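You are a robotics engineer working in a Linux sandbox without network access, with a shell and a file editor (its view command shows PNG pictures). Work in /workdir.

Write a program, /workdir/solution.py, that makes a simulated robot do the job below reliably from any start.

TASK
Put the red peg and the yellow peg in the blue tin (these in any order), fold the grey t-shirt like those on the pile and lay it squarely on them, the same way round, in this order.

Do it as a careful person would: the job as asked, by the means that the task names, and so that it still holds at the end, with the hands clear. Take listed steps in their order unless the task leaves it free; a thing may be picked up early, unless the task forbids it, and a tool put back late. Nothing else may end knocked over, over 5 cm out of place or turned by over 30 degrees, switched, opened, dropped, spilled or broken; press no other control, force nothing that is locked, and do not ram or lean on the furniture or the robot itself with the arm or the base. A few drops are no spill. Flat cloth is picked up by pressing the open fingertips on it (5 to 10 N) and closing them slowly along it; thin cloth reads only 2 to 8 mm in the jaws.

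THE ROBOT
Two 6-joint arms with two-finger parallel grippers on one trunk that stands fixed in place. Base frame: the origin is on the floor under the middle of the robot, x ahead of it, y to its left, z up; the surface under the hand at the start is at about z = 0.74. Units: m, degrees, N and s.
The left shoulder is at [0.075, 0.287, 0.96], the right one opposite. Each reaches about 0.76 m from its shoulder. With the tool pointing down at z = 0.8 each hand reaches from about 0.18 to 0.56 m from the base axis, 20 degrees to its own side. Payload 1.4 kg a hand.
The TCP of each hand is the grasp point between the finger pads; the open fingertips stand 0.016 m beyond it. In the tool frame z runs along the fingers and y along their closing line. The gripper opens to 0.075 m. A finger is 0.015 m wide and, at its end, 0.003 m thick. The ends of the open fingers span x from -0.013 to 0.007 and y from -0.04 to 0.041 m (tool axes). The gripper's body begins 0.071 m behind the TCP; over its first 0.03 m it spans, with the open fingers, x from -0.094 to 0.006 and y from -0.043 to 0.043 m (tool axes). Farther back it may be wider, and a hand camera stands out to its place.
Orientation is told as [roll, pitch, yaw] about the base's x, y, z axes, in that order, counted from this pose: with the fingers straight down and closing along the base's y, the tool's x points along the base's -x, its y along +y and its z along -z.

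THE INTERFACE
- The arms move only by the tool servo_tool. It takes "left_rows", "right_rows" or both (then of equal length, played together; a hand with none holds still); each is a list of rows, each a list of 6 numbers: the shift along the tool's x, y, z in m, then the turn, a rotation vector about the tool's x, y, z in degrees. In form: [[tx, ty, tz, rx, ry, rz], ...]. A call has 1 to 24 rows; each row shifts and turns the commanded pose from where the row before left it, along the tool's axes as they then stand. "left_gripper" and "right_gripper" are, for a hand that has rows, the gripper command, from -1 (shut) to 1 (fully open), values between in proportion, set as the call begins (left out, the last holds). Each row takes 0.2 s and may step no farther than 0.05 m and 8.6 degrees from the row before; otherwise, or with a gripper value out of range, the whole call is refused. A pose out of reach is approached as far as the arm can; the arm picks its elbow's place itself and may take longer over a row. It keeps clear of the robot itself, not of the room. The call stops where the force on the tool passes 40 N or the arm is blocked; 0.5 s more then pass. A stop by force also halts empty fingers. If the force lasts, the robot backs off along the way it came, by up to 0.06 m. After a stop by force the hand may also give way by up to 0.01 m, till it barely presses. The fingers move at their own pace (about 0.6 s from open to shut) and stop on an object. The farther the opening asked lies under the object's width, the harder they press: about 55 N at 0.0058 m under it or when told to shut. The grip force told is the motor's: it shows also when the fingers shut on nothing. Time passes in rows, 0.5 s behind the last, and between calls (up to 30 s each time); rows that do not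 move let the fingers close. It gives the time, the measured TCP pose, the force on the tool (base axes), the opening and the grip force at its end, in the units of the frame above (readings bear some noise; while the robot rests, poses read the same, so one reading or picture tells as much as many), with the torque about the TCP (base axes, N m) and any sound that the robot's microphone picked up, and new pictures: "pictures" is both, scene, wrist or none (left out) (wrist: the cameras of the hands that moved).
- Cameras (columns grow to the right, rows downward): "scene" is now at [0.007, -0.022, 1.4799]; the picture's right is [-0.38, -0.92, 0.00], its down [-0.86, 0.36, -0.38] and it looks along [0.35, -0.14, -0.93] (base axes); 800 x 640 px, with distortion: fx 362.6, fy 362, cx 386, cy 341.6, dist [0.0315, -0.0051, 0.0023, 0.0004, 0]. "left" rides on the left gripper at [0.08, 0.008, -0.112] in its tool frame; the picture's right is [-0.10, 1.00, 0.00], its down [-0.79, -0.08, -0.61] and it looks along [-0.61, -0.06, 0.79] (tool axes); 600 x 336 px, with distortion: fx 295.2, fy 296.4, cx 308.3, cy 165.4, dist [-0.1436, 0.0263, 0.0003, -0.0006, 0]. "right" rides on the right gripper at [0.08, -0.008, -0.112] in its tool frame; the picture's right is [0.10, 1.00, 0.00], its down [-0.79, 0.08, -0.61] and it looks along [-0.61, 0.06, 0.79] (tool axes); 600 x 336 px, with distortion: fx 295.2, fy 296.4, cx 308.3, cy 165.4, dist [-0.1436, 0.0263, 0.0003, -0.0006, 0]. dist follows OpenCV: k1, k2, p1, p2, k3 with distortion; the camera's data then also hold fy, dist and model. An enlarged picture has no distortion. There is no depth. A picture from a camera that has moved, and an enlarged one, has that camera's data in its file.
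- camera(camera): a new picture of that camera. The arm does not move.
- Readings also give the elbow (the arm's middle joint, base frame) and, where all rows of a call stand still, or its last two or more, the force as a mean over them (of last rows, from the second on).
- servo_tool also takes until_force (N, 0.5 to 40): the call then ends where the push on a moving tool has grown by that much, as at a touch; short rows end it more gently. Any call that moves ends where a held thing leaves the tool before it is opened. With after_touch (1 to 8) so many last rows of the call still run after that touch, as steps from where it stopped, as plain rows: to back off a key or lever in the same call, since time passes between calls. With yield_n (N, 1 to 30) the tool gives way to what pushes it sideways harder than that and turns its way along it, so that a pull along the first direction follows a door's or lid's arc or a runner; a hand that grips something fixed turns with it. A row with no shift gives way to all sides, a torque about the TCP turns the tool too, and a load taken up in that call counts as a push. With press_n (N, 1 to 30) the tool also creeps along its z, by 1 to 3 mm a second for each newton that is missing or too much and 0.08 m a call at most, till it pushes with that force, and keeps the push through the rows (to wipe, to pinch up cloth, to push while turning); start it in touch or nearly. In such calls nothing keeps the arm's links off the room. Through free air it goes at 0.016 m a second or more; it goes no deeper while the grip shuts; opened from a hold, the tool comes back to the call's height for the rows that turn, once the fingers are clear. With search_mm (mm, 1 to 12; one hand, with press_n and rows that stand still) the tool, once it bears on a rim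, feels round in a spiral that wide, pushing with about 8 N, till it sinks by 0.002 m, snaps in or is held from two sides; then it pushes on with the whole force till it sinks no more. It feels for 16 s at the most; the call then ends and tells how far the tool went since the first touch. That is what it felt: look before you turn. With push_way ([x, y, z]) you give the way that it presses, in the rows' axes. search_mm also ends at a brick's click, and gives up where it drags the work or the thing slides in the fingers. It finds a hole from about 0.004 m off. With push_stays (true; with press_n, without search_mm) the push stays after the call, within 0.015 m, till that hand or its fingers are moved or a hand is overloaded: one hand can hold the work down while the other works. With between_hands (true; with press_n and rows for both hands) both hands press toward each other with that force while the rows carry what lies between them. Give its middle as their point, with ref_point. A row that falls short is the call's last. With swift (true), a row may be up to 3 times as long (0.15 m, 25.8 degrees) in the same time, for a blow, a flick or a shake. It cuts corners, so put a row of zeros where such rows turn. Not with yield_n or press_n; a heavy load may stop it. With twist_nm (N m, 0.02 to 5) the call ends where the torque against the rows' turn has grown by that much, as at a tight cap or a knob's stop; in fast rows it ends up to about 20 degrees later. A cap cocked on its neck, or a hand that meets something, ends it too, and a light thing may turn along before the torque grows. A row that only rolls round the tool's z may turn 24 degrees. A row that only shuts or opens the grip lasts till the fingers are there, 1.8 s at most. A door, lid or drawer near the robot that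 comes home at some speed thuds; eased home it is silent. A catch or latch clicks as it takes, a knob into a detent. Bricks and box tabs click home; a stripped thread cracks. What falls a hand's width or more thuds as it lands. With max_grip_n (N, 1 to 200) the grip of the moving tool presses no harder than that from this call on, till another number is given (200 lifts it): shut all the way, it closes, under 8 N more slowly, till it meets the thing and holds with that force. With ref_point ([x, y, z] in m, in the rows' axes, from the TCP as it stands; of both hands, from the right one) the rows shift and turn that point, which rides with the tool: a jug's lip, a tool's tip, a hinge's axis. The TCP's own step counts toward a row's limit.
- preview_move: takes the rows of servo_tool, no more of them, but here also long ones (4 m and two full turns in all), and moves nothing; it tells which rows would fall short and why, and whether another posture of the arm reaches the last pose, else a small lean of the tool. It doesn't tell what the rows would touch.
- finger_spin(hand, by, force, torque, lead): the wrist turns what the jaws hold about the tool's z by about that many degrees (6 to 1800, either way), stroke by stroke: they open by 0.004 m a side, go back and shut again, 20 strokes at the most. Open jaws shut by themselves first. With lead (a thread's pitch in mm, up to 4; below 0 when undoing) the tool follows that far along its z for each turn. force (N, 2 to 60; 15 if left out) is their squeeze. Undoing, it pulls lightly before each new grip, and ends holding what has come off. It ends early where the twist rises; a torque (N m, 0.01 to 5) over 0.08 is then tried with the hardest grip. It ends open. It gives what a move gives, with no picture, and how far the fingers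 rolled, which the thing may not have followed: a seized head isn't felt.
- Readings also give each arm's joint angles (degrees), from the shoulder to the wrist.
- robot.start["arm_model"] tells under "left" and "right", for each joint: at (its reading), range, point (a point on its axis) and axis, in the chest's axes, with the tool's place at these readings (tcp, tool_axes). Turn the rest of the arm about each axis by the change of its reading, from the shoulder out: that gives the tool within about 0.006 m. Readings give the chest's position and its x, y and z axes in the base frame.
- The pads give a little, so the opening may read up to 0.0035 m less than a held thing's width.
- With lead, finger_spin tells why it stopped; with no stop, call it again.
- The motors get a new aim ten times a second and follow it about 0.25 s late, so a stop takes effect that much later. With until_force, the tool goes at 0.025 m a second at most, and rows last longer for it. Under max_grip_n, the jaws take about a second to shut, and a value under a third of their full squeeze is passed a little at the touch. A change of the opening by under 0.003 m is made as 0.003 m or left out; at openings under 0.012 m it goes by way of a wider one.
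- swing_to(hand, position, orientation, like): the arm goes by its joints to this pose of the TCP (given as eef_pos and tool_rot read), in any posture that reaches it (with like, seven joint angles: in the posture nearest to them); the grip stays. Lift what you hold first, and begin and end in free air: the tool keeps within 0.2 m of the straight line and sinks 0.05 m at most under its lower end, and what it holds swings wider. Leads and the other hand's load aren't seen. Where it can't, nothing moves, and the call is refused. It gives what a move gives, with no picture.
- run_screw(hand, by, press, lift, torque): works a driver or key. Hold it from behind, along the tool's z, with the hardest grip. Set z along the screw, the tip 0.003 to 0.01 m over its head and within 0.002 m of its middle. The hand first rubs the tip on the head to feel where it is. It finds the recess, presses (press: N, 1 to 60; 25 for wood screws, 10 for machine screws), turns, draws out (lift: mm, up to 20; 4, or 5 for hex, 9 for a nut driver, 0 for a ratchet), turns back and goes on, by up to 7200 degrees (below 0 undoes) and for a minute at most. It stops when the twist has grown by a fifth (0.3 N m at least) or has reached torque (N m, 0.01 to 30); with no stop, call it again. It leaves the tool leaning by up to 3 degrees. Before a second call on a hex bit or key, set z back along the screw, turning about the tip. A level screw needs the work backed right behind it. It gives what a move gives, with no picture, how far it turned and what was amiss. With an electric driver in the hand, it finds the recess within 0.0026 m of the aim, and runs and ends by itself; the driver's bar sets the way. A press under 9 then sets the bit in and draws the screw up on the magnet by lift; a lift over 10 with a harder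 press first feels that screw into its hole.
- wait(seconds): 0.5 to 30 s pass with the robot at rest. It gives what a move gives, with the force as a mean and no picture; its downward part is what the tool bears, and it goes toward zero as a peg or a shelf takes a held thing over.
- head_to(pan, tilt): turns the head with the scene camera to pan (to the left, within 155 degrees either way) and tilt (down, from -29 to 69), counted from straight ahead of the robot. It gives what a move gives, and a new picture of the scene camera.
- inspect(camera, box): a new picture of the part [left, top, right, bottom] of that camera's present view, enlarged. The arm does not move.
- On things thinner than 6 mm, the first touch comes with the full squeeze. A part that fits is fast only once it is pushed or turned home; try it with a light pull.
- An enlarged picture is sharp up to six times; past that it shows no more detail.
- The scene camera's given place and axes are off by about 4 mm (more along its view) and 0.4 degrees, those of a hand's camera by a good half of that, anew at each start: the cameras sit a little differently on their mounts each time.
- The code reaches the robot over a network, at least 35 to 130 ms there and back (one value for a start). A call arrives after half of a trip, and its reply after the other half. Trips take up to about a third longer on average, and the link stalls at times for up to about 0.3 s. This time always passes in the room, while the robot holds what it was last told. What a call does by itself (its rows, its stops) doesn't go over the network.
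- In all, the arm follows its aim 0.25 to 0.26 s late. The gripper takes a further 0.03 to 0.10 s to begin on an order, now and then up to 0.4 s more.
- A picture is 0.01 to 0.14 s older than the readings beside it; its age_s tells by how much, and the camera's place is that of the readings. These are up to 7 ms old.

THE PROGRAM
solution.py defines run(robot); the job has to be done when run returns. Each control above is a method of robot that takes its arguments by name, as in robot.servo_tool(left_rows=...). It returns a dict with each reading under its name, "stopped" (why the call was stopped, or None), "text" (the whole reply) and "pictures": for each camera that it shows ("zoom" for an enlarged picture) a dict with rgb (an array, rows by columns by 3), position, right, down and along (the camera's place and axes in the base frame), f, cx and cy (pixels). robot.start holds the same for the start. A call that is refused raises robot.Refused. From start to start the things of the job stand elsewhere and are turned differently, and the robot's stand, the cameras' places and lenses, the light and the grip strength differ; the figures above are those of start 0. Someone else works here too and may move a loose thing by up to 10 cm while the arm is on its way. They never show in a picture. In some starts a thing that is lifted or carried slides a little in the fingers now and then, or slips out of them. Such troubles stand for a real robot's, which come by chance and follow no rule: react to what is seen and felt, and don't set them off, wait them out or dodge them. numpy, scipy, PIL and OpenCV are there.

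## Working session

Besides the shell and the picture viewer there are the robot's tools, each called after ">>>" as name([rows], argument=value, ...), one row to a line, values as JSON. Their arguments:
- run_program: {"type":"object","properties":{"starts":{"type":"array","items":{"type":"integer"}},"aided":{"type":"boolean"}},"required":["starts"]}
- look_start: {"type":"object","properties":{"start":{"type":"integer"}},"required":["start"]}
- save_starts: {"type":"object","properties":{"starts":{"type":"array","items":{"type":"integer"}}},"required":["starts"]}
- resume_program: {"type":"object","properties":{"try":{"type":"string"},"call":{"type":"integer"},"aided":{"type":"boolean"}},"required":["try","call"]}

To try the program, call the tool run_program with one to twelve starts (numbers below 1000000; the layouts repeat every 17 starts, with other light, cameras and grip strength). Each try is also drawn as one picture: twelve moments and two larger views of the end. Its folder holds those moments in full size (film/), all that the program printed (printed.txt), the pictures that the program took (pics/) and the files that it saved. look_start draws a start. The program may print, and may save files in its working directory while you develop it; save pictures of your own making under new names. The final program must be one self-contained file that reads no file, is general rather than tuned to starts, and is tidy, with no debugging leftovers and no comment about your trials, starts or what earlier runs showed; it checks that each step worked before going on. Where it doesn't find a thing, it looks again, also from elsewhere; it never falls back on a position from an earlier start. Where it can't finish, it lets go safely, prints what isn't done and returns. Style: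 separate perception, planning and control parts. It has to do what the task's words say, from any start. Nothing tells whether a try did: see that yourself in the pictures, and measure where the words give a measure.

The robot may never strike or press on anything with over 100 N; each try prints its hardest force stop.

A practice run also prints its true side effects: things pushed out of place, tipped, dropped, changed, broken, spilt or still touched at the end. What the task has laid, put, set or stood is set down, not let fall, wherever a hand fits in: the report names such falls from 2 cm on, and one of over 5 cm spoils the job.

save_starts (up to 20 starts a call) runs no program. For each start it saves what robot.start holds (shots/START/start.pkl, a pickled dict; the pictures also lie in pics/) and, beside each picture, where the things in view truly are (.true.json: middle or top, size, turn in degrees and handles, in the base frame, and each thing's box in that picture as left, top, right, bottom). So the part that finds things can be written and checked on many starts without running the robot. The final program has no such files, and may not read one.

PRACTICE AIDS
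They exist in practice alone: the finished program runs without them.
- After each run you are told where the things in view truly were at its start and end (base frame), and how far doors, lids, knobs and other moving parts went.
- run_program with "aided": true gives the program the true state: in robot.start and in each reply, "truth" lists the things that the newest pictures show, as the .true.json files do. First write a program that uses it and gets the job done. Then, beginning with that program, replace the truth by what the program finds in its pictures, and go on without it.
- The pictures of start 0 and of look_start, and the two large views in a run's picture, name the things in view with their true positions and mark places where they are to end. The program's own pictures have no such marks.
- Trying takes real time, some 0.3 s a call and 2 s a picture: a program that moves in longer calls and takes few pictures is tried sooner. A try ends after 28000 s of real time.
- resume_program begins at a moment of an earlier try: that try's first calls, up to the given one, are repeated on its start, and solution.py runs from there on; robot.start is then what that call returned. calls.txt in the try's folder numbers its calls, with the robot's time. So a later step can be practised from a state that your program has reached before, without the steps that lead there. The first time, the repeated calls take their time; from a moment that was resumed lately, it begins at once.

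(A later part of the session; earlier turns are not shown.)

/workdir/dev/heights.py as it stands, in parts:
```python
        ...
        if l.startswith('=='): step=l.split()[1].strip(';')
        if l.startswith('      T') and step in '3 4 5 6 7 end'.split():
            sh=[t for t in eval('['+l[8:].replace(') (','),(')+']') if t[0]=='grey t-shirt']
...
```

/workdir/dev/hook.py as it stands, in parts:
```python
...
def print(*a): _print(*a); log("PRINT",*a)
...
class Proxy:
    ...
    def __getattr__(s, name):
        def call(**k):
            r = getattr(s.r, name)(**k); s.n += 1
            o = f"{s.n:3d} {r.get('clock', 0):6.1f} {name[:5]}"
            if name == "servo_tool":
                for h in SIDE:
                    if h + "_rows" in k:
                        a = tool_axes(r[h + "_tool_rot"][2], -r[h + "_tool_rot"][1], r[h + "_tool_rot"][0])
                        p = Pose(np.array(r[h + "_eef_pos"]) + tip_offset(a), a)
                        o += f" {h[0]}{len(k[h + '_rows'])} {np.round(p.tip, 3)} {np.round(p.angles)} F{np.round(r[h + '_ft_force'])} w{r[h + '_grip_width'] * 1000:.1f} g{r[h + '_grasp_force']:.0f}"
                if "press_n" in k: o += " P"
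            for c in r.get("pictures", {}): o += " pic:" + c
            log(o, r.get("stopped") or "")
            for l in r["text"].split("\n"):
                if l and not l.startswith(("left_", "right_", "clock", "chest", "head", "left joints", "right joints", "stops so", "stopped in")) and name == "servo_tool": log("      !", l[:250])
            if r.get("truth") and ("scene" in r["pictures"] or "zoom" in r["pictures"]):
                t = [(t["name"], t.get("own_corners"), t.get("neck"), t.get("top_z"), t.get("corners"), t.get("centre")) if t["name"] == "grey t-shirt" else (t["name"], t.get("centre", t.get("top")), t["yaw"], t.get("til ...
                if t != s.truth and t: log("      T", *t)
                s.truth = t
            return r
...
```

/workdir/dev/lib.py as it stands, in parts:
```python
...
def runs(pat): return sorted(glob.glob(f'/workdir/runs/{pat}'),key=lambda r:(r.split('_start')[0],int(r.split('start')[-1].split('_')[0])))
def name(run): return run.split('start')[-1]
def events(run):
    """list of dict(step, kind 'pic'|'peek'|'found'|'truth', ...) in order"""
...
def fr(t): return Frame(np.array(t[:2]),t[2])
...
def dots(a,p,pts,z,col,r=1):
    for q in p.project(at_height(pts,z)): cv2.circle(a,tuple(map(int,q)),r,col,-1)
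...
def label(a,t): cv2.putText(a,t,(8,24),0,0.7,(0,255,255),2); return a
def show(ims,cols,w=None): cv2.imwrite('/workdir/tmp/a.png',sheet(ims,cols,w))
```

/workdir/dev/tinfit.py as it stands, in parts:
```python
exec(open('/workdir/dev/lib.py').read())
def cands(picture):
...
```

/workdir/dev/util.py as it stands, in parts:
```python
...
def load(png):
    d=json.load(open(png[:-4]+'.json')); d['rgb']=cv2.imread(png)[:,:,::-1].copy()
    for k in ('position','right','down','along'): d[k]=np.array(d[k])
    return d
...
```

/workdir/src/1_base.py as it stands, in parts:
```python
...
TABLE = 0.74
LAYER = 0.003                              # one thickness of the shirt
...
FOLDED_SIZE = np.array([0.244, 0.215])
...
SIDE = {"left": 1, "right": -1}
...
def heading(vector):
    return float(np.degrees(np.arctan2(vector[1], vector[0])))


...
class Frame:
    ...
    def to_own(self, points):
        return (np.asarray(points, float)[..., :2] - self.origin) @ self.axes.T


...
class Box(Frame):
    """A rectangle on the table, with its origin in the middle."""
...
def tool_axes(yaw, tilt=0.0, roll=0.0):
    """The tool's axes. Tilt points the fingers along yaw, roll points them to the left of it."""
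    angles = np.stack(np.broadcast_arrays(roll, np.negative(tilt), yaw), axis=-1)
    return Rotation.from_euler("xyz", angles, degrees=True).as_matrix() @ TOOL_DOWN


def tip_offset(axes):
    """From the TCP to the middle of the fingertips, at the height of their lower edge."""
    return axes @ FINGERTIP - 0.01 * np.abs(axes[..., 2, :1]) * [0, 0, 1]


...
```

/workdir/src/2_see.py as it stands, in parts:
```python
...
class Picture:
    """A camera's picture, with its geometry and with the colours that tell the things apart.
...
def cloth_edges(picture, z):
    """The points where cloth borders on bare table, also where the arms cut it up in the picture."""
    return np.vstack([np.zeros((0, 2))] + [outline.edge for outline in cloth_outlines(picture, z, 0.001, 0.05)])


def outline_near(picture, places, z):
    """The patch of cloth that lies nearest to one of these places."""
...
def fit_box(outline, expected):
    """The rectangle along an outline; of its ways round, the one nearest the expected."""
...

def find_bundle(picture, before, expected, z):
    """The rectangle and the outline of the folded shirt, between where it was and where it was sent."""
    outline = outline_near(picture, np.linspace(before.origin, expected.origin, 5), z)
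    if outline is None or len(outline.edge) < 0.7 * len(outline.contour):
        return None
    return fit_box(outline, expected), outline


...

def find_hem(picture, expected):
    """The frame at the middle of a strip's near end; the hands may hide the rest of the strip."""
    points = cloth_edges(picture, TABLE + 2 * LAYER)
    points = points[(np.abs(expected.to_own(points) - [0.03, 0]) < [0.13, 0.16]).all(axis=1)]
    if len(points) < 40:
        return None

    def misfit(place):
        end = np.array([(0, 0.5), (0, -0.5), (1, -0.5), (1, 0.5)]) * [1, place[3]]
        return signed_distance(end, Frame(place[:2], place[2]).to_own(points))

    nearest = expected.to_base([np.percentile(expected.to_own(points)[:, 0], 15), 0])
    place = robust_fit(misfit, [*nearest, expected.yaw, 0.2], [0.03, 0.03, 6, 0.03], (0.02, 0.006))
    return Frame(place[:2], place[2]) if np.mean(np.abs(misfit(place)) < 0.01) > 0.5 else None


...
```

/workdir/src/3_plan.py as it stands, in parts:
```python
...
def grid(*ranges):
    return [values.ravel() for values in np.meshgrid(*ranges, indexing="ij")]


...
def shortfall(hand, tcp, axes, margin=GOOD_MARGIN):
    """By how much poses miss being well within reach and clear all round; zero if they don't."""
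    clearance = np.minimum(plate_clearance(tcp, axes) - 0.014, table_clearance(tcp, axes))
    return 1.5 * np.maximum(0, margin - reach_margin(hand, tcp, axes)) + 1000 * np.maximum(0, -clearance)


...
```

View /workdir/tmp/a.png

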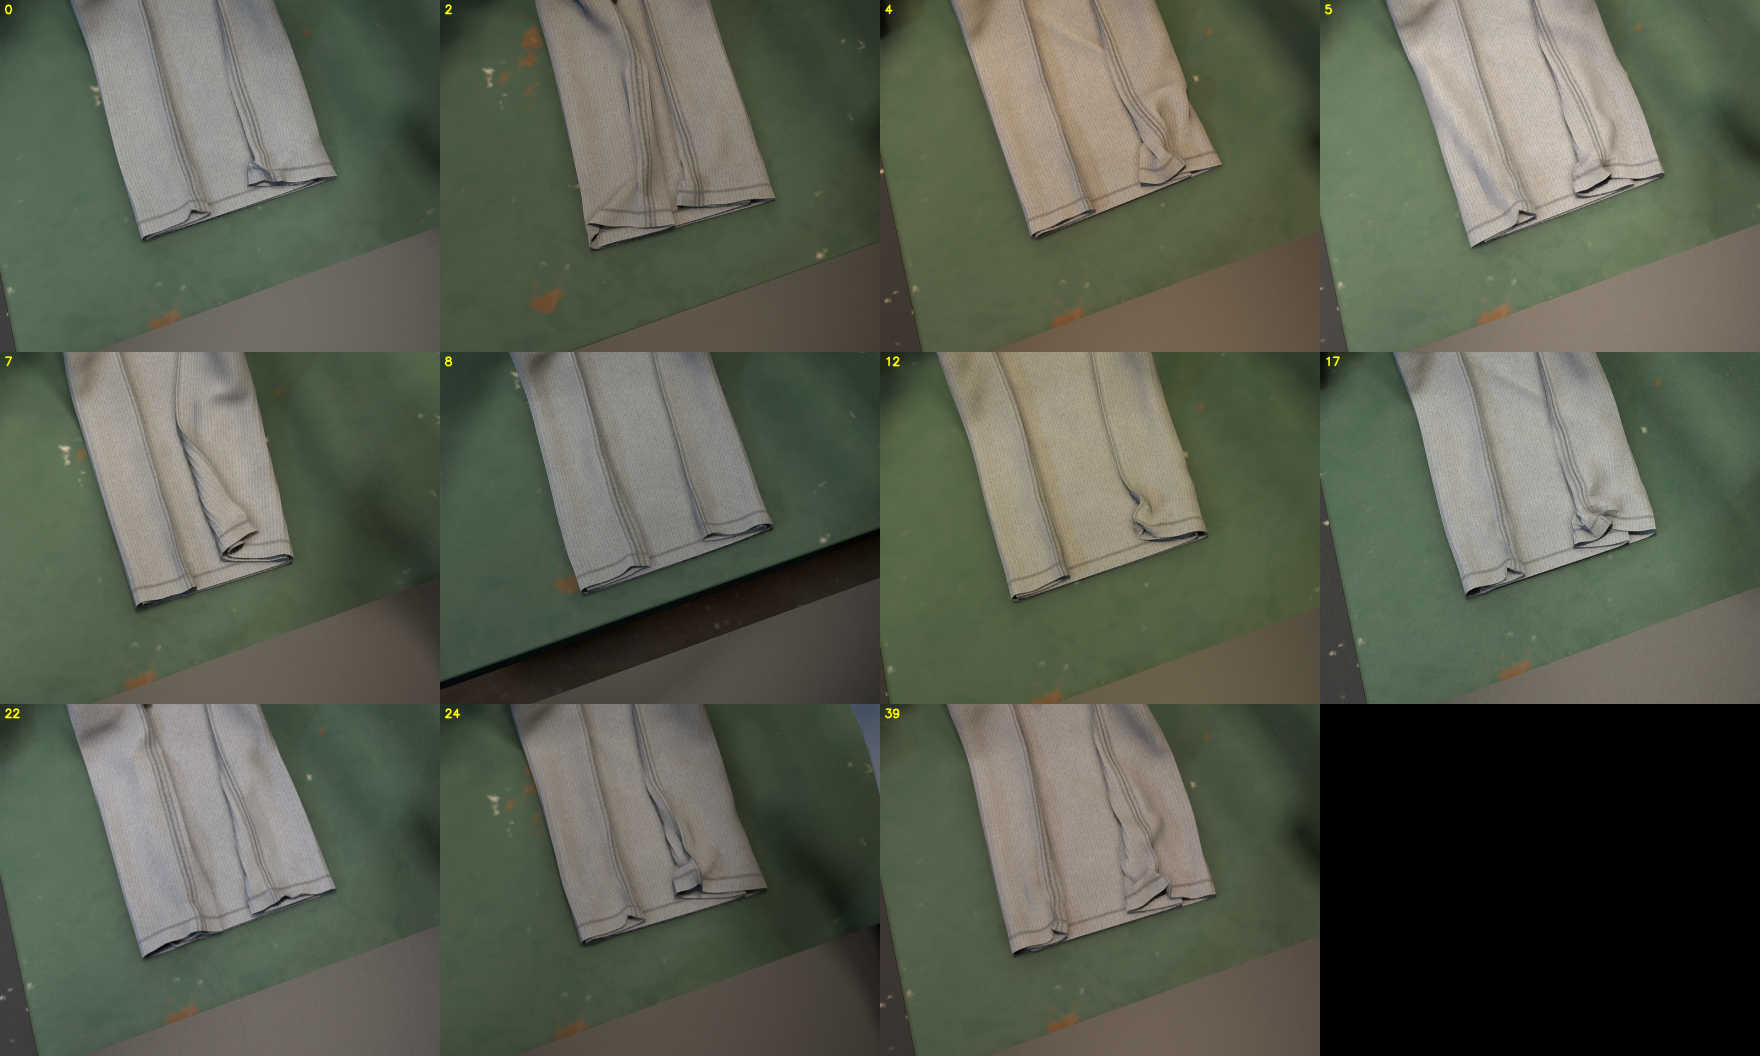

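```bash
cd /workdir && cat > dev/necks.py <<'E'
# collar offset (mm, + = to the left seen from the fold towards the collar) from the bundle's middle line, by stage
exec(open('/workdir/dev/lib.py').read())
T=[]
for pat in sys.argv[1:]:
  for r in runs(pat):
    o=''; row={}
    for e in events(r):
        if e['step'] in '5 6 7 end'.split() and e['cam']=='zoom' and e['truth'] and not e['peek']:
            t=[t for t in e['truth'] if t[0]=='grey t-shirt']
            if not t or not (e['step']=='end' or any(f.startswith('find_bundle') for f in e['found'])): continue
            _,own,neck,top,corners,c=t[0]
            p=Picture(load(e['file'])); z=0.795 if e['step']=='end' else 0.749
            ol=outline_near(p,np.array(c[:2]),z)
            if ol is None: continue
            b=fit_box(ol,Box(np.array(c[:2]),heading(np.subtract(neck,c)),FOLDED_SIZE))
            b=Box(np.array(c[:2]),b.yaw,b.size)
            v=b.to_own(neck)[1]*1000; h=b.to_own(np.mean(own[:2],axis=0))[1]*1000
            o+=f" {e['step']}:{v:4.0f}/{h:3.0f}"; row.setdefault(e['step'],v-h)
    print(r[-11:].replace('_start',' '),o)
    if len(row)==4: T.append([row[k] for k in '5 6 7 end'.split()])
T=np.array(T); print('neck-hem mean',T.mean(0).round(),'sd',T.std(0).round(),'steps',np.diff(T).mean(0).round(),np.diff(T).std(0).round())
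E
python dev/necks.py '041_start*' '043_start*'
```

```text
/041 0  5: -15/  1 5: -22/ -3 5: -21/  1 6: -21/  0 6: -24/ -2 7: -24/ -2 end: -29/ -1
/041 2 
/041 4  5: -20/  3 5: -20/  2 5: -19/  4 6: -19/  4 6: -17/  6 7: -17/  6 end: -23/  6
/041 5 
/041 7  5:  13/  3 5:  11/ -1 5:   9/ -1 6:   9/ -1 6:  11/  0 7:  11/  0 end:  -0/ -4
/041 8  5:  20/ 14 5:  22/ 17 5:  23/ 12 6:  24/ 12 6:  24/ 17 7:  23/ 17 end:  15/ 12
041 12  5: -22/-14 5: -26/-17 5: -24/-12 6: -24/-12 6: -25/-13 7: -25/-13 end: -38/-18
041 17  end:   3/  4
041 22  5: -32/  1 5: -32/  2 5: -29/  2 5: -30/ -1 6: -29/ -0 6: -31/ -1 6: -32/ -1 7: -32/ -1 end: -44/ -1
041 24  5:  -5/-10 5:  -4/ -9 5:  -3/-12 6:  -3/-12 6:  -5/ -8 7:  -5/ -8 end: -12/-10
041 36  5: -12/-11 5: -12/ -8 5: -14/-14 6: -14/-14 6: -14/-11 7: -14/-11 end: -31/-17
041 39  5:  -6/ -1 5:  -8/ -2 5:  -9/  2 6:  -9/  2 6:  -9/  3 7:  -9/  3 end: -23/ -3
/043 0  5: -13/  1 5: -12/ -0 5: -13/  1 6: -13/  1 6: -13/  2 7: -13/  2 end: -21/  2
/043 2  5:   2/ -6 5:  -3/-11 5:   4/ -4 5:  -0/-10 6:  -1/-10 6:   2/ -6 7:   2/ -6 end:  -7/-15
/043 4  5: -17/ 18 5: -17/ 17 5: -14/ 20 6: -14/ 20 6: -15/ 19 7: -15/ 19 end: -20/ 16
/043 5  5: -21/  8 5: -23/  6 5: -25/  8 6: -25/  8 6: -28/  8 7: -28/  9 end: -36/  1
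/043 7  5:   7/ 12 5:   7/ 12 5:   7/ 10 6:   7/ 11 6:   8/ 12 7:   8/ 13 end:  -6/  1
/043 8  5:   2/ -2 5:   1/ -0 5:   2/ -2 6:   2/ -2 6:   3/ -0 7:   3/  0 end:  -9/ -2
043 12  5:   6/  1 5:   3/  2 5:   3/  2 6:   3/  2 6:   4/  3 7:   4/  3 7:   1/  2 end:   2/ 11
043 17  5:   6/  5 5:   9/  8 5:  10/  6 6:  10/  6 6:   9/  4 7:   9/  4 end: -17/-20
043 22  5: -21/  1 5: -22/ -0 5: -24/ -0 6: -24/ -0 6: -26/ -2 7: -26/ -2 end: -50/-34
043 24  5:  -6/ -3 5:  -7/ -4 5:  -4/ -1 6:  -5/ -2 6:  -5/  0 7:  -5/  0 end: -19/ -7
043 39  5:   6/  7 5:   3/  5 5:   4/  7 6:   4/  7 6:   6/ 13 7:   5/ 13 end:  -5/  9
neck-hem mean [ -8.  -8. -10. -15.] sd [14. 14. 14. 14.] steps [-0. -1. -5.] [3. 2. 5.]
```

```bash
cd /workdir && cat > dev/laid.py <<'E'
exec(open('/workdir/dev/lib.py').read())
T=[]
for pat in sys.argv[1:]:
  for r in runs(pat):
    ev=events(r); pk=[i for i,e in enumerate(ev) if e['peek'] and e['peek']['name']=='laid']
    if not pk: continue
    i=pk[0]; e=ev[i]; P=e['peek']
    st=[x for x in ev[:i] if x['step']=='4' and any(f.startswith('find_bundle') for f in x['found'])][-1]
    hg=[x for x in ev[:i] if any(f.startswith('find_hem') for f in x['found'])][-1]
    af=[x for x in ev[i:] if any(f.startswith('find_bundle') for f in x['found'])][0]
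    sh=lambda x:[t for t in x['truth'] if t[0]=='grey t-shirt'][0]
    p=Picture(load(st['file'])); strip=fr(P['strip']); ol=outline_near(p,strip.origin,TABLE+2*LAYER)
    own=strip.to_own(ol.contour); top=own[own[:,0]>0.15]
    pts=[top[np.argmax(top[:,0]+0.0*top[:,1]-1*(top[:,1]*s<0))] for s in (1,-1)]   # collar points
    colv=np.mean(pts,axis=0)[1]
    hemv=np.mean([own[own[:,0]<-0.19][:,1].max(),own[own[:,0]<-0.19][:,1].min()])
    held=np.array(P['held']); hem=fr(P['hem'])
    hands=np.mean([hem.to_own(P['pose'][h][:2]) for h in SIDE],axis=0)
    def rel(x): t=sh(x); return hem.to_own(t[2]), hem.to_own(np.mean(t[1][:2],axis=0))
    n,h=rel(e); n0,h0=rel(hg); n1,h1=rel(af)
    p2=Picture(load(af['file'])); b=fit_box(outline_near(p2,np.array(sh(af)[5][:2]),0.749),Box(hem.origin,hem.yaw,FOLDED_SIZE))
    cam=(strip.to_own(sh(st)[2])[1]-colv)
    row=1000*np.array([colv,hemv,colv-held[:,1].mean(),hands[1],n[1]-cam-hands[1],n[1]-cam,n1[1]-cam,h[1]-h0[1],h1[1]-h0[1],n1[0]-h1[0],cam]); T.append(row)
    print(r[-11:].replace('_start',' '),' '.join(f"{k} {v:4.0f}" for k,v in zip('collar hem collar-held hands neck-hands neck after hemmoved ->  du cam'.split(),row)),f"yaw {strip.yaw:.1f} {hem.yaw:.1f}")
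T=np.array(T); print(T.mean(0).round(),T.std(0).round()); print('corr',np.corrcoef(T[:,2],T[:,4])[0,1],'resid',(T[:,4]-T[:,2]).mean(),(T[:,4]-T[:,2]).std())
E
python dev/laid.py '041_start*' '043_start*'
```

```text
Traceback (most recent call last):
  File "/workdir/dev/laid.py", line 16, in <module>
    hemv=np.mean([own[own[:,0]<-0.19][:,1].max(),own[own[:,0]<-0.19][:,1].min()])
                  ~~~~~~~~~~~~~~~~~~~~~~~~~~~~^^
ValueError: zero-size array to reduction operation maximum which has no identity
```

```bash
cd /workdir && sed -i 's/hemv=np.mean(.*/low=own[own[:,0]<own[:,0].min()+0.05]; hemv=(low[:,1].max()+low[:,1].min())\/2/' dev/laid.py && python dev/laid.py '041_start*' '043_start*'
```

```text
/041 0 collar    6 hem   -6 collar-held   11 hands   -2 neck-hands   21 neck   19 after   15 hemmoved    2 ->   -0 du  -11 cam    7 yaw -4.2 -4.5
/041 4 collar    4 hem   -1 collar-held    8 hands   -0 neck-hands   15 neck   15 after   22 hemmoved   -1 ->    1 du   -5 cam    7 yaw -3.1 -0.8
/041 7 collar  -13 hem   -4 collar-held   -5 hands   -2 neck-hands   -7 neck   -9 after  -12 hemmoved   13 ->   13 du    0 cam    0 yaw -7.5 -5.9
/041 8 collar   -6 hem   -1 collar-held  -10 hands    1 neck-hands  -19 neck  -18 after  -22 hemmoved   -4 ->   -4 du   22 cam   -4 yaw -0.8 -2.2
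041 12 collar    1 hem    0 collar-held    9 hands   -0 neck-hands   23 neck   23 after   31 hemmoved    4 ->    5 du  -13 cam    0 yaw -3.2 -2.9
041 22 collar    6 hem  -12 collar-held   10 hands   -2 neck-hands   22 neck   20 after   34 hemmoved    1 ->    4 du   19 cam    7 yaw -5.3 1.7
041 24 collar   -5 hem   -3 collar-held    2 hands   -1 neck-hands    2 neck    2 after    5 hemmoved   -6 ->   -4 du   -1 cam    6 yaw -6.6 -1.4
041 36 collar   -4 hem   -2 collar-held    5 hands   -3 neck-hands   14 neck   10 after   11 hemmoved   -0 ->    1 du   16 cam   -3 yaw -0.9 -0.6
041 39 collar   -3 hem   -1 collar-held   -2 hands   -2 neck-hands    7 neck    5 after    6 hemmoved   -1 ->    2 du    6 cam   -4 yaw -0.4 -1.4
/043 0 collar   -3 hem   -4 collar-held    4 hands   -3 neck-hands    8 neck    4 after   12 hemmoved   -2 ->   -1 du   -8 cam    9 yaw -5.4 -1.8
/043 2 collar   -0 hem   -0 collar-held   -0 hands   -1 neck-hands   -7 neck   -8 after   -7 hemmoved   -3 ->   -6 du   32 cam    6 yaw -0.6 -4.1
/043 4 collar   -1 hem   -1 collar-held    6 hands   -0 neck-hands   15 neck   15 after   21 hemmoved   -2 ->    0 du   -2 cam    7 yaw -4.4 1.9
/043 5 collar   -2 hem   -6 collar-held    9 hands   -1 neck-hands   15 neck   15 after   28 hemmoved   -2 ->    4 du   18 cam   -2 yaw -3.6 0.7
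/043 7 collar  -21 hem   -2 collar-held   -1 hands   -1 neck-hands   -5 neck   -6 after  -11 hemmoved   -2 ->   -3 du    7 cam    2 yaw -5.3 -3.4
/043 8 collar   -5 hem    1 collar-held   -3 hands   -1 neck-hands   -2 neck   -3 after   -5 hemmoved   -2 ->   -1 du   11 cam   -4 yaw -3.0 -0.2
043 12 collar   -3 hem    3 collar-held   -2 hands   -1 neck-hands    3 neck    2 after   -0 hemmoved    1 ->   -0 du  -31 cam   -1 yaw -3.3 -0.7
043 17 collar   -2 hem   -1 collar-held    2 hands   -0 neck-hands    1 neck    1 after   -7 hemmoved    0 ->   -3 du    7 cam    0 yaw -2.6 -0.9
043 22 collar    4 hem   -5 collar-held   16 hands   -2 neck-hands   18 neck   16 after   25 hemmoved    2 ->    5 du   31 cam    7 yaw -2.9 0.1
043 24 collar   -3 hem    0 collar-held    5 hands   -3 neck-hands    2 neck   -1 after    4 hemmoved   -8 ->   -6 du    9 cam    6 yaw -7.2 -4.1
043 39 collar   -5 hem   -3 collar-held    3 hands   -1 neck-hands   -2 neck   -3 after   -8 hemmoved   -5 ->   -7 du    4 cam   -2 yaw -4.9 -3.2
[-3. -2.  3. -1.  6.  5.  7. -1. -0.  6.  2.] [ 6.  3.  6.  1. 11. 11. 16.  4.  5. 15.  4.]
corr 0.8793683038623589 resid 2.958069178338456 6.5448878382677025
```

```bash
cd /workdir && cat > dev/laidu.py <<'E'
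exec(open('/workdir/dev/lib.py').read())
T=[]
for pat in sys.argv[1:]:
  for r in runs(pat):
    ev=events(r); pk=[i for i,e in enumerate(ev) if e['peek'] and e['peek']['name']=='laid']
    if not pk: continue
    i=pk[0]; e=ev[i]; P=e['peek']
    st=[x for x in ev[:i] if x['step']=='4' and any(f.startswith('find_bundle') for f in x['found'])][-1]
    hg=[x for x in ev[:i] if any(f.startswith('find_hem') for f in x['found'])][-1]
    af=[x for x in ev[i:] if any(f.startswith('find_bundle') for f in x['found'])][0]
    sh=lambda x:[t for t in x['truth'] if t[0]=='grey t-shirt'][0]
    hem=fr(P['hem']); hands=[hem.to_own(P['pose'][h][:2])[0] for h in SIDE]
    def rel(x): t=sh(x); return hem.to_own(t[2])[0], hem.to_own(np.mean(t[1][:2],axis=0))[0]
    n,h=rel(e); n0,h0=rel(hg); n1,h1=rel(af); ns,hs=rel(st)
    row=1000*np.array([ns-hs,h0,h-h0,h1-h,*hands,n-np.mean(hands),n1-n,n1-h1,sh(hg)[2][2]-0.96,sh(e)[2][2]-0.74,P['w']['left'],P['w']['right']]); T.append(row)
    print(r[-11:].replace('_start',' '),' '.join(f"{k} {v:4.0f}" for k,v in zip('len hem-seen hemmoved onrelease L R neck-hands neckrelease du hangz laidz w w'.split(),row)))
T=np.array(T); print(T.mean(0).round(),T.std(0).round())
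E
python dev/laidu.py '041_start*' '043_start*'; python - <<'E'
exec(open('/workdir/dev/lib.py').read())
ims=[]
for r in runs('043_start*'):
    if name(r) not in '0 2 4 8 12 22'.split(): continue
    for e in events(r):
        if e['peek'] and e['peek']['name']=='laid':
            a=cv2.imread(e['file']); p=Picture(load(e['file']))
            for h in SIDE: dots(a,p,[e['peek']['pose'][h][:2]],e['peek']['pose'][h][2],(0,0,255),3)
            ims.append(label(a[120:560,150:700].copy(),name(r)))
show(ims,3,600)
E
```

```text
/041 0 len  473 hem-seen   10 hemmoved    0 onrelease   -8 L   31 R   26 neck-hands   19 neckrelease  -57 du  -11 hangz    1 laidz   24 w    2 w    4
/041 4 len  470 hem-seen   16 hemmoved    2 onrelease  -21 L   31 R   33 neck-hands   14 neckrelease  -54 du   -5 hangz   -4 laidz   27 w    3 w    4
/041 7 len  459 hem-seen   15 hemmoved   -7 onrelease  -10 L   35 R   31 neck-hands    7 neckrelease  -42 du    0 hangz   -2 laidz   28 w    3 w    3
/041 8 len  409 hem-seen   12 hemmoved   -3 onrelease   -1 L   38 R   41 neck-hands   -8 neckrelease   -2 du   22 hangz  -12 laidz   19 w    2 w    1
041 12 len  469 hem-seen   28 hemmoved    3 onrelease    2 L   42 R   39 neck-hands   26 neckrelease  -46 du  -13 hangz  -11 laidz   31 w    3 w    2
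041 22 len  476 hem-seen    3 hemmoved   -0 onrelease   -4 L   36 R   34 neck-hands   17 neckrelease  -35 du   19 hangz    6 laidz   30 w    2 w    2
041 24 len  459 hem-seen   14 hemmoved   -3 onrelease   -2 L   37 R   31 neck-hands   -3 neckrelease  -22 du   -1 hangz    0 laidz   30 w    3 w    2
041 36 len  443 hem-seen    4 hemmoved    1 onrelease   -9 L   32 R   26 neck-hands   15 neckrelease  -33 du   16 hangz   -3 laidz   27 w    2 w    2
041 39 len  471 hem-seen   11 hemmoved    1 onrelease   -9 L   35 R   35 neck-hands   10 neckrelease  -35 du    6 hangz    0 laidz   30 w    3 w    4
/043 0 len  465 hem-seen   15 hemmoved   -4 onrelease   -8 L   41 R   34 neck-hands   23 neckrelease  -65 du   -8 hangz   -6 laidz   28 w    2 w    3
/043 2 len  446 hem-seen    4 hemmoved    5 onrelease  -11 L   47 R   45 neck-hands   -1 neckrelease  -15 du   32 hangz    4 laidz   27 w    2 w    4
/043 4 len  466 hem-seen   14 hemmoved   -3 onrelease   -3 L   32 R   32 neck-hands   16 neckrelease  -43 du   -2 hangz   15 laidz   35 w    2 w    4
/043 5 len  456 hem-seen   16 hemmoved   -4 onrelease  -15 L   40 R   39 neck-hands   14 neckrelease  -39 du   18 hangz    1 laidz   30 w    2 w    3
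/043 7 len  469 hem-seen   23 hemmoved   -1 onrelease   -0 L   45 R   39 neck-hands   -2 neckrelease  -12 du    7 hangz    0 laidz   29 w    4 w    4
/043 8 len  390 hem-seen   13 hemmoved   -2 onrelease   -5 L   39 R   34 neck-hands    5 neckrelease  -25 du   11 hangz    6 laidz   31 w    4 w    2
043 12 len  456 hem-seen   35 hemmoved    2 onrelease   -1 L   38 R   39 neck-hands   15 neckrelease  -49 du  -31 hangz   11 laidz   42 w    4 w    3
043 17 len  459 hem-seen   19 hemmoved   -7 onrelease   -7 L   39 R   38 neck-hands   12 neckrelease  -38 du    7 hangz   -4 laidz   29 w    2 w    4
043 22 len  473 hem-seen    4 hemmoved   -5 onrelease   -2 L   36 R   37 neck-hands    8 neckrelease  -18 du   31 hangz   -3 laidz   29 w    3 w    3
043 24 len  466 hem-seen   11 hemmoved    3 onrelease  -18 L   38 R   33 neck-hands   -3 neckrelease  -27 du    9 hangz   -1 laidz   30 w    4 w    2
043 39 len  455 hem-seen   19 hemmoved   -4 onrelease   -3 L   42 R   43 neck-hands   11 neckrelease  -38 du    4 hangz    2 laidz   28 w    3 w    3
[456.  14.  -1.  -7.  38.  35.  10. -35.   6.   0.  29.   3.   3.] [21.  8.  3.  6.  4.  5.  9. 16. 15.  6.  4.  1.  1.]
```

View /workdir/tmp/a.png

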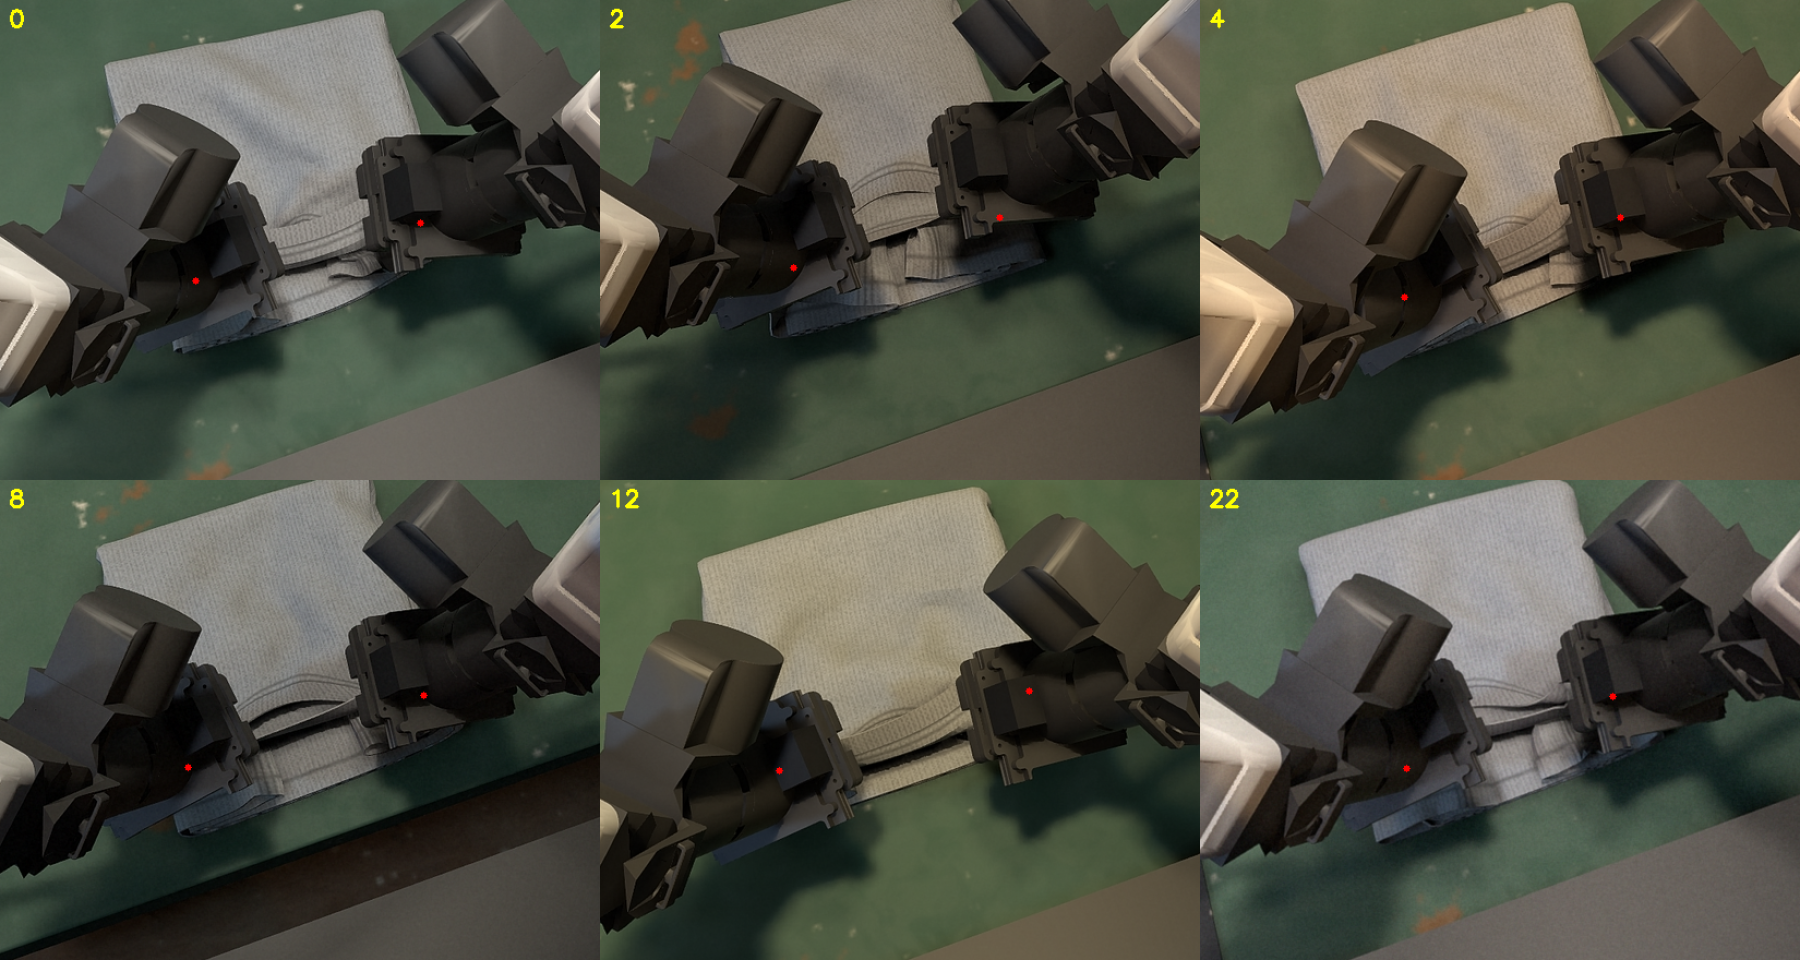

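```bash
cd /workdir && python - <<'E'
exec(open('/workdir/dev/lib.py').read())
yaws,tilts=grid(np.arange(0,-91,-5),np.arange(-30,50,2))
axes=tool_axes(yaws,tilts,0*yaws)
print('     '+' '.join(f"{y:8.2f}" for y in np.arange(-0.14,-0.31,-0.02)))
for x in np.arange(0.22,0.33,0.02):
    o=f"{x:.2f} "
    for y in np.arange(-0.14,-0.31,-0.02):
        tcp=np.array([x,y,TABLE])-tip_offset(axes)
        ok=(shortfall('left',tcp,axes,8)<1)
        if not ok.any(): o+='       --'; continue
        i=np.argmin(np.where(ok,-yaws+0.01*abs(tilts),1e9)); o+=f" {yaws[i]:4d},{tilts[i]:3d}"
    print(o)
E
grep -h "plan_work_place" runs/043_start*/log.txt | cut -c20-; grep -h "^== 2" runs/043_start*/log.txt | cut -c55-110
```

```text
        -0.14    -0.16    -0.18    -0.20    -0.22    -0.24    -0.26    -0.28    -0.30
0.22     0, -4    0, -4       --       --       --       --       --       --       --
0.24     0, -4    0, -4  -90,  8  -90, 12  -90, 16  -90, 22  -90, 26  -90, 30  -90, 34
0.26     0, -4  -50,  6  -55, 10  -60, 14  -60, 18  -60, 22  -65, 26  -65, 30  -65, 36
0.28     0,  0  -35,  6  -45, 12  -50, 16  -50, 20  -55, 24  -55, 28  -55, 32  -60, 36
0.30     0,  0    0,  8  -30, 14  -35, 18  -40, 22  -45, 26  -45, 32  -50, 36  -50, 40
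0.32     0,  6    0, 12  -10, 18  -20, 22  -30, 26  -35, 30  -35, 36  -40, 38  -40, 44
e: Frame([ 0.23 -0.03],0.0)
e: Frame([0.23  0.005],0.0)
e: Frame([ 0.23 -0.02],0.0)
e: Frame([ 0.23  -0.045],0.0)
e: Frame([ 0.23  -0.015],0.0)
e: Frame([ 0.23 -0.12],0.0)
e: Frame([ 0.23  -0.005],0.0)
e: Frame([ 0.23 -0.02],0.0)
e: Frame([ 0.23  -0.005],0.0)
e: Frame([ 0.23  -0.115],0.0)
e: Frame([0.2632 0.    ],0.0)
=Box([0.6259 0.1629],-11.0,[0.104 0.094]) shirt=None bun
=Box([0.6528 0.2062],-22.2,[0.104 0.094]) shirt=None bun
=Box([0.6253 0.1733],-11.1,[0.104 0.094]) shirt=None bun
=Box([0.7579 0.1259],-12.8,[0.104 0.094]) shirt=None bun
=Box([0.5844 0.1749],-5.2,[0.104 0.094]) shirt=None bund
=Box([0.6899 0.074 ],-23.8,[0.104 0.094]) shirt=None bun
=Box([0.5812 0.185 ],-6.5,[0.104 0.094]) shirt=None bund
=Box([0.6142 0.1646],-3.6,[0.104 0.094]) shirt=None bund
=Box([0.5806 0.1862],-5.9,[0.104 0.094]) shirt=None bund
=Box([0.6855 0.0784],-23.4,[0.104 0.094]) shirt=None bun
=Box([0.7961 0.1596],31.7,[0.104 0.094]) shirt=None bund
```

```bash
cd /workdir && cp -r src src_B4 && cat > dev/foldu.py <<'E'
exec(open('/workdir/dev/lib.py').read())
T=[]
for pat in sys.argv[1:]:
  for r in runs(pat):
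    ev=events(r); pk=[i for i,e in enumerate(ev) if e['peek'] and e['peek']['name']=='laid']
    if not pk: continue
    i=pk[0]; e=ev[i]; P=e['peek']
    af=[x for x in ev[i:] if any(f.startswith('find_bundle') for f in x['found'])][0]
    sh=lambda x:[t for t in x['truth'] if t[0]=='grey t-shirt'][0]
    hem=fr(P['hem'])
    def fold(f):
        q=hem.to_own(cloth_edges(Picture(load(f)),TABLE+3*LAYER)); q=q[(abs(q[:,1])<0.08)&(abs(q[:,0]-0.24)<0.05)]
        a=np.polyfit(q[:,1],q[:,0],1); return a[1],a[0]*0.18
    f0,s0=fold(e['file']); f1,s1=fold(af['file'])
    t=sh(af); n=hem.to_own(t[2]); h=hem.to_own(np.mean(t[1][:2],axis=0))
    p2=Picture(load(af['file'])); ol=hem.to_own(outline_near(p2,np.array(t[5][:2]),0.749).edge); near=np.median(ol[(abs(ol[:,1])<0.09)&(ol[:,0]<0.05),0])
    row=1000*np.array([f0,f1,s0,s1,near,n[0]-h[0],n[1]-h[1]]); T.append(row)
    print(r[-11:].replace('_start',' '),' '.join(f"{k} {v:4.0f}" for k,v in zip('fold after skew after near du dv'.split(),row)))
T=np.array(T); print(T.mean(0).round(),T.std(0).round()); a=np.polyfit(T[:,0],T[:,5],1); print(a,(np.polyval(a,T[:,0])-T[:,5]).std(), np.corrcoef(T[:,2],T[:,6])[0,1])
E
python dev/foldu.py '041_start*' '043_start*'
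```

```text
/041 0 fold  222 after  220 skew   24 after   16 near  -10 du  -11 dv   16
/041 4 fold  228 after  215 skew   18 after   14 near  -18 du   -5 dv   23
/041 7 fold  227 after  223 skew    7 after    3 near  -10 du    0 dv  -10
/041 8 fold  242 after  244 skew  -22 after  -22 near   -5 du   22 dv   -5
041 12 fold  228 after  231 skew   14 after   19 near    1 du  -13 dv    9
041 22 fold  238 after  239 skew   23 after   21 near   -4 du   19 dv   32
041 24 fold  233 after  237 skew  -14 after  -13 near   -0 du   -1 dv   -5
041 36 fold  238 after  240 skew    4 after    3 near   -8 du   16 dv    2
041 39 fold  231 after  228 skew   17 after   28 near   -7 du    6 dv    4
/043 0 fold  227 after  223 skew   16 after    6 near  -13 du   -8 dv   14
/043 2 fold  256 after  249 skew   -3 after  -17 near   -6 du   32 dv   -5
/043 4 fold  226 after  228 skew    6 after    8 near   -7 du   -2 dv   35
/043 5 fold  237 after  235 skew    2 after   14 near  -12 du   18 dv   28
/043 7 fold  234 after  237 skew   12 after   11 near    1 du    7 dv    5
/043 8 fold  239 after  237 skew   -1 after    6 near   -6 du   11 dv   -3
043 12 fold  226 after  226 skew    3 after    3 near  -14 du  -31 dv   -3
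043 17 fold  232 after  231 skew   20 after   17 near   -7 du    7 dv   -0
043 22 fold  238 after  241 skew    8 after    9 near   -7 du   31 dv   21
043 24 fold  235 after  225 skew    3 after    2 near  -12 du    9 dv    5
043 39 fold  233 after  235 skew   28 after   26 near   -1 du    4 dv    1
[233. 232.   8.   8.  -7.   6.   8.] [ 7.  8. 12. 13.  5. 15. 13.]
[   1.711 -394.02 ] 7.9888784990473845 0.3855595334192979
```

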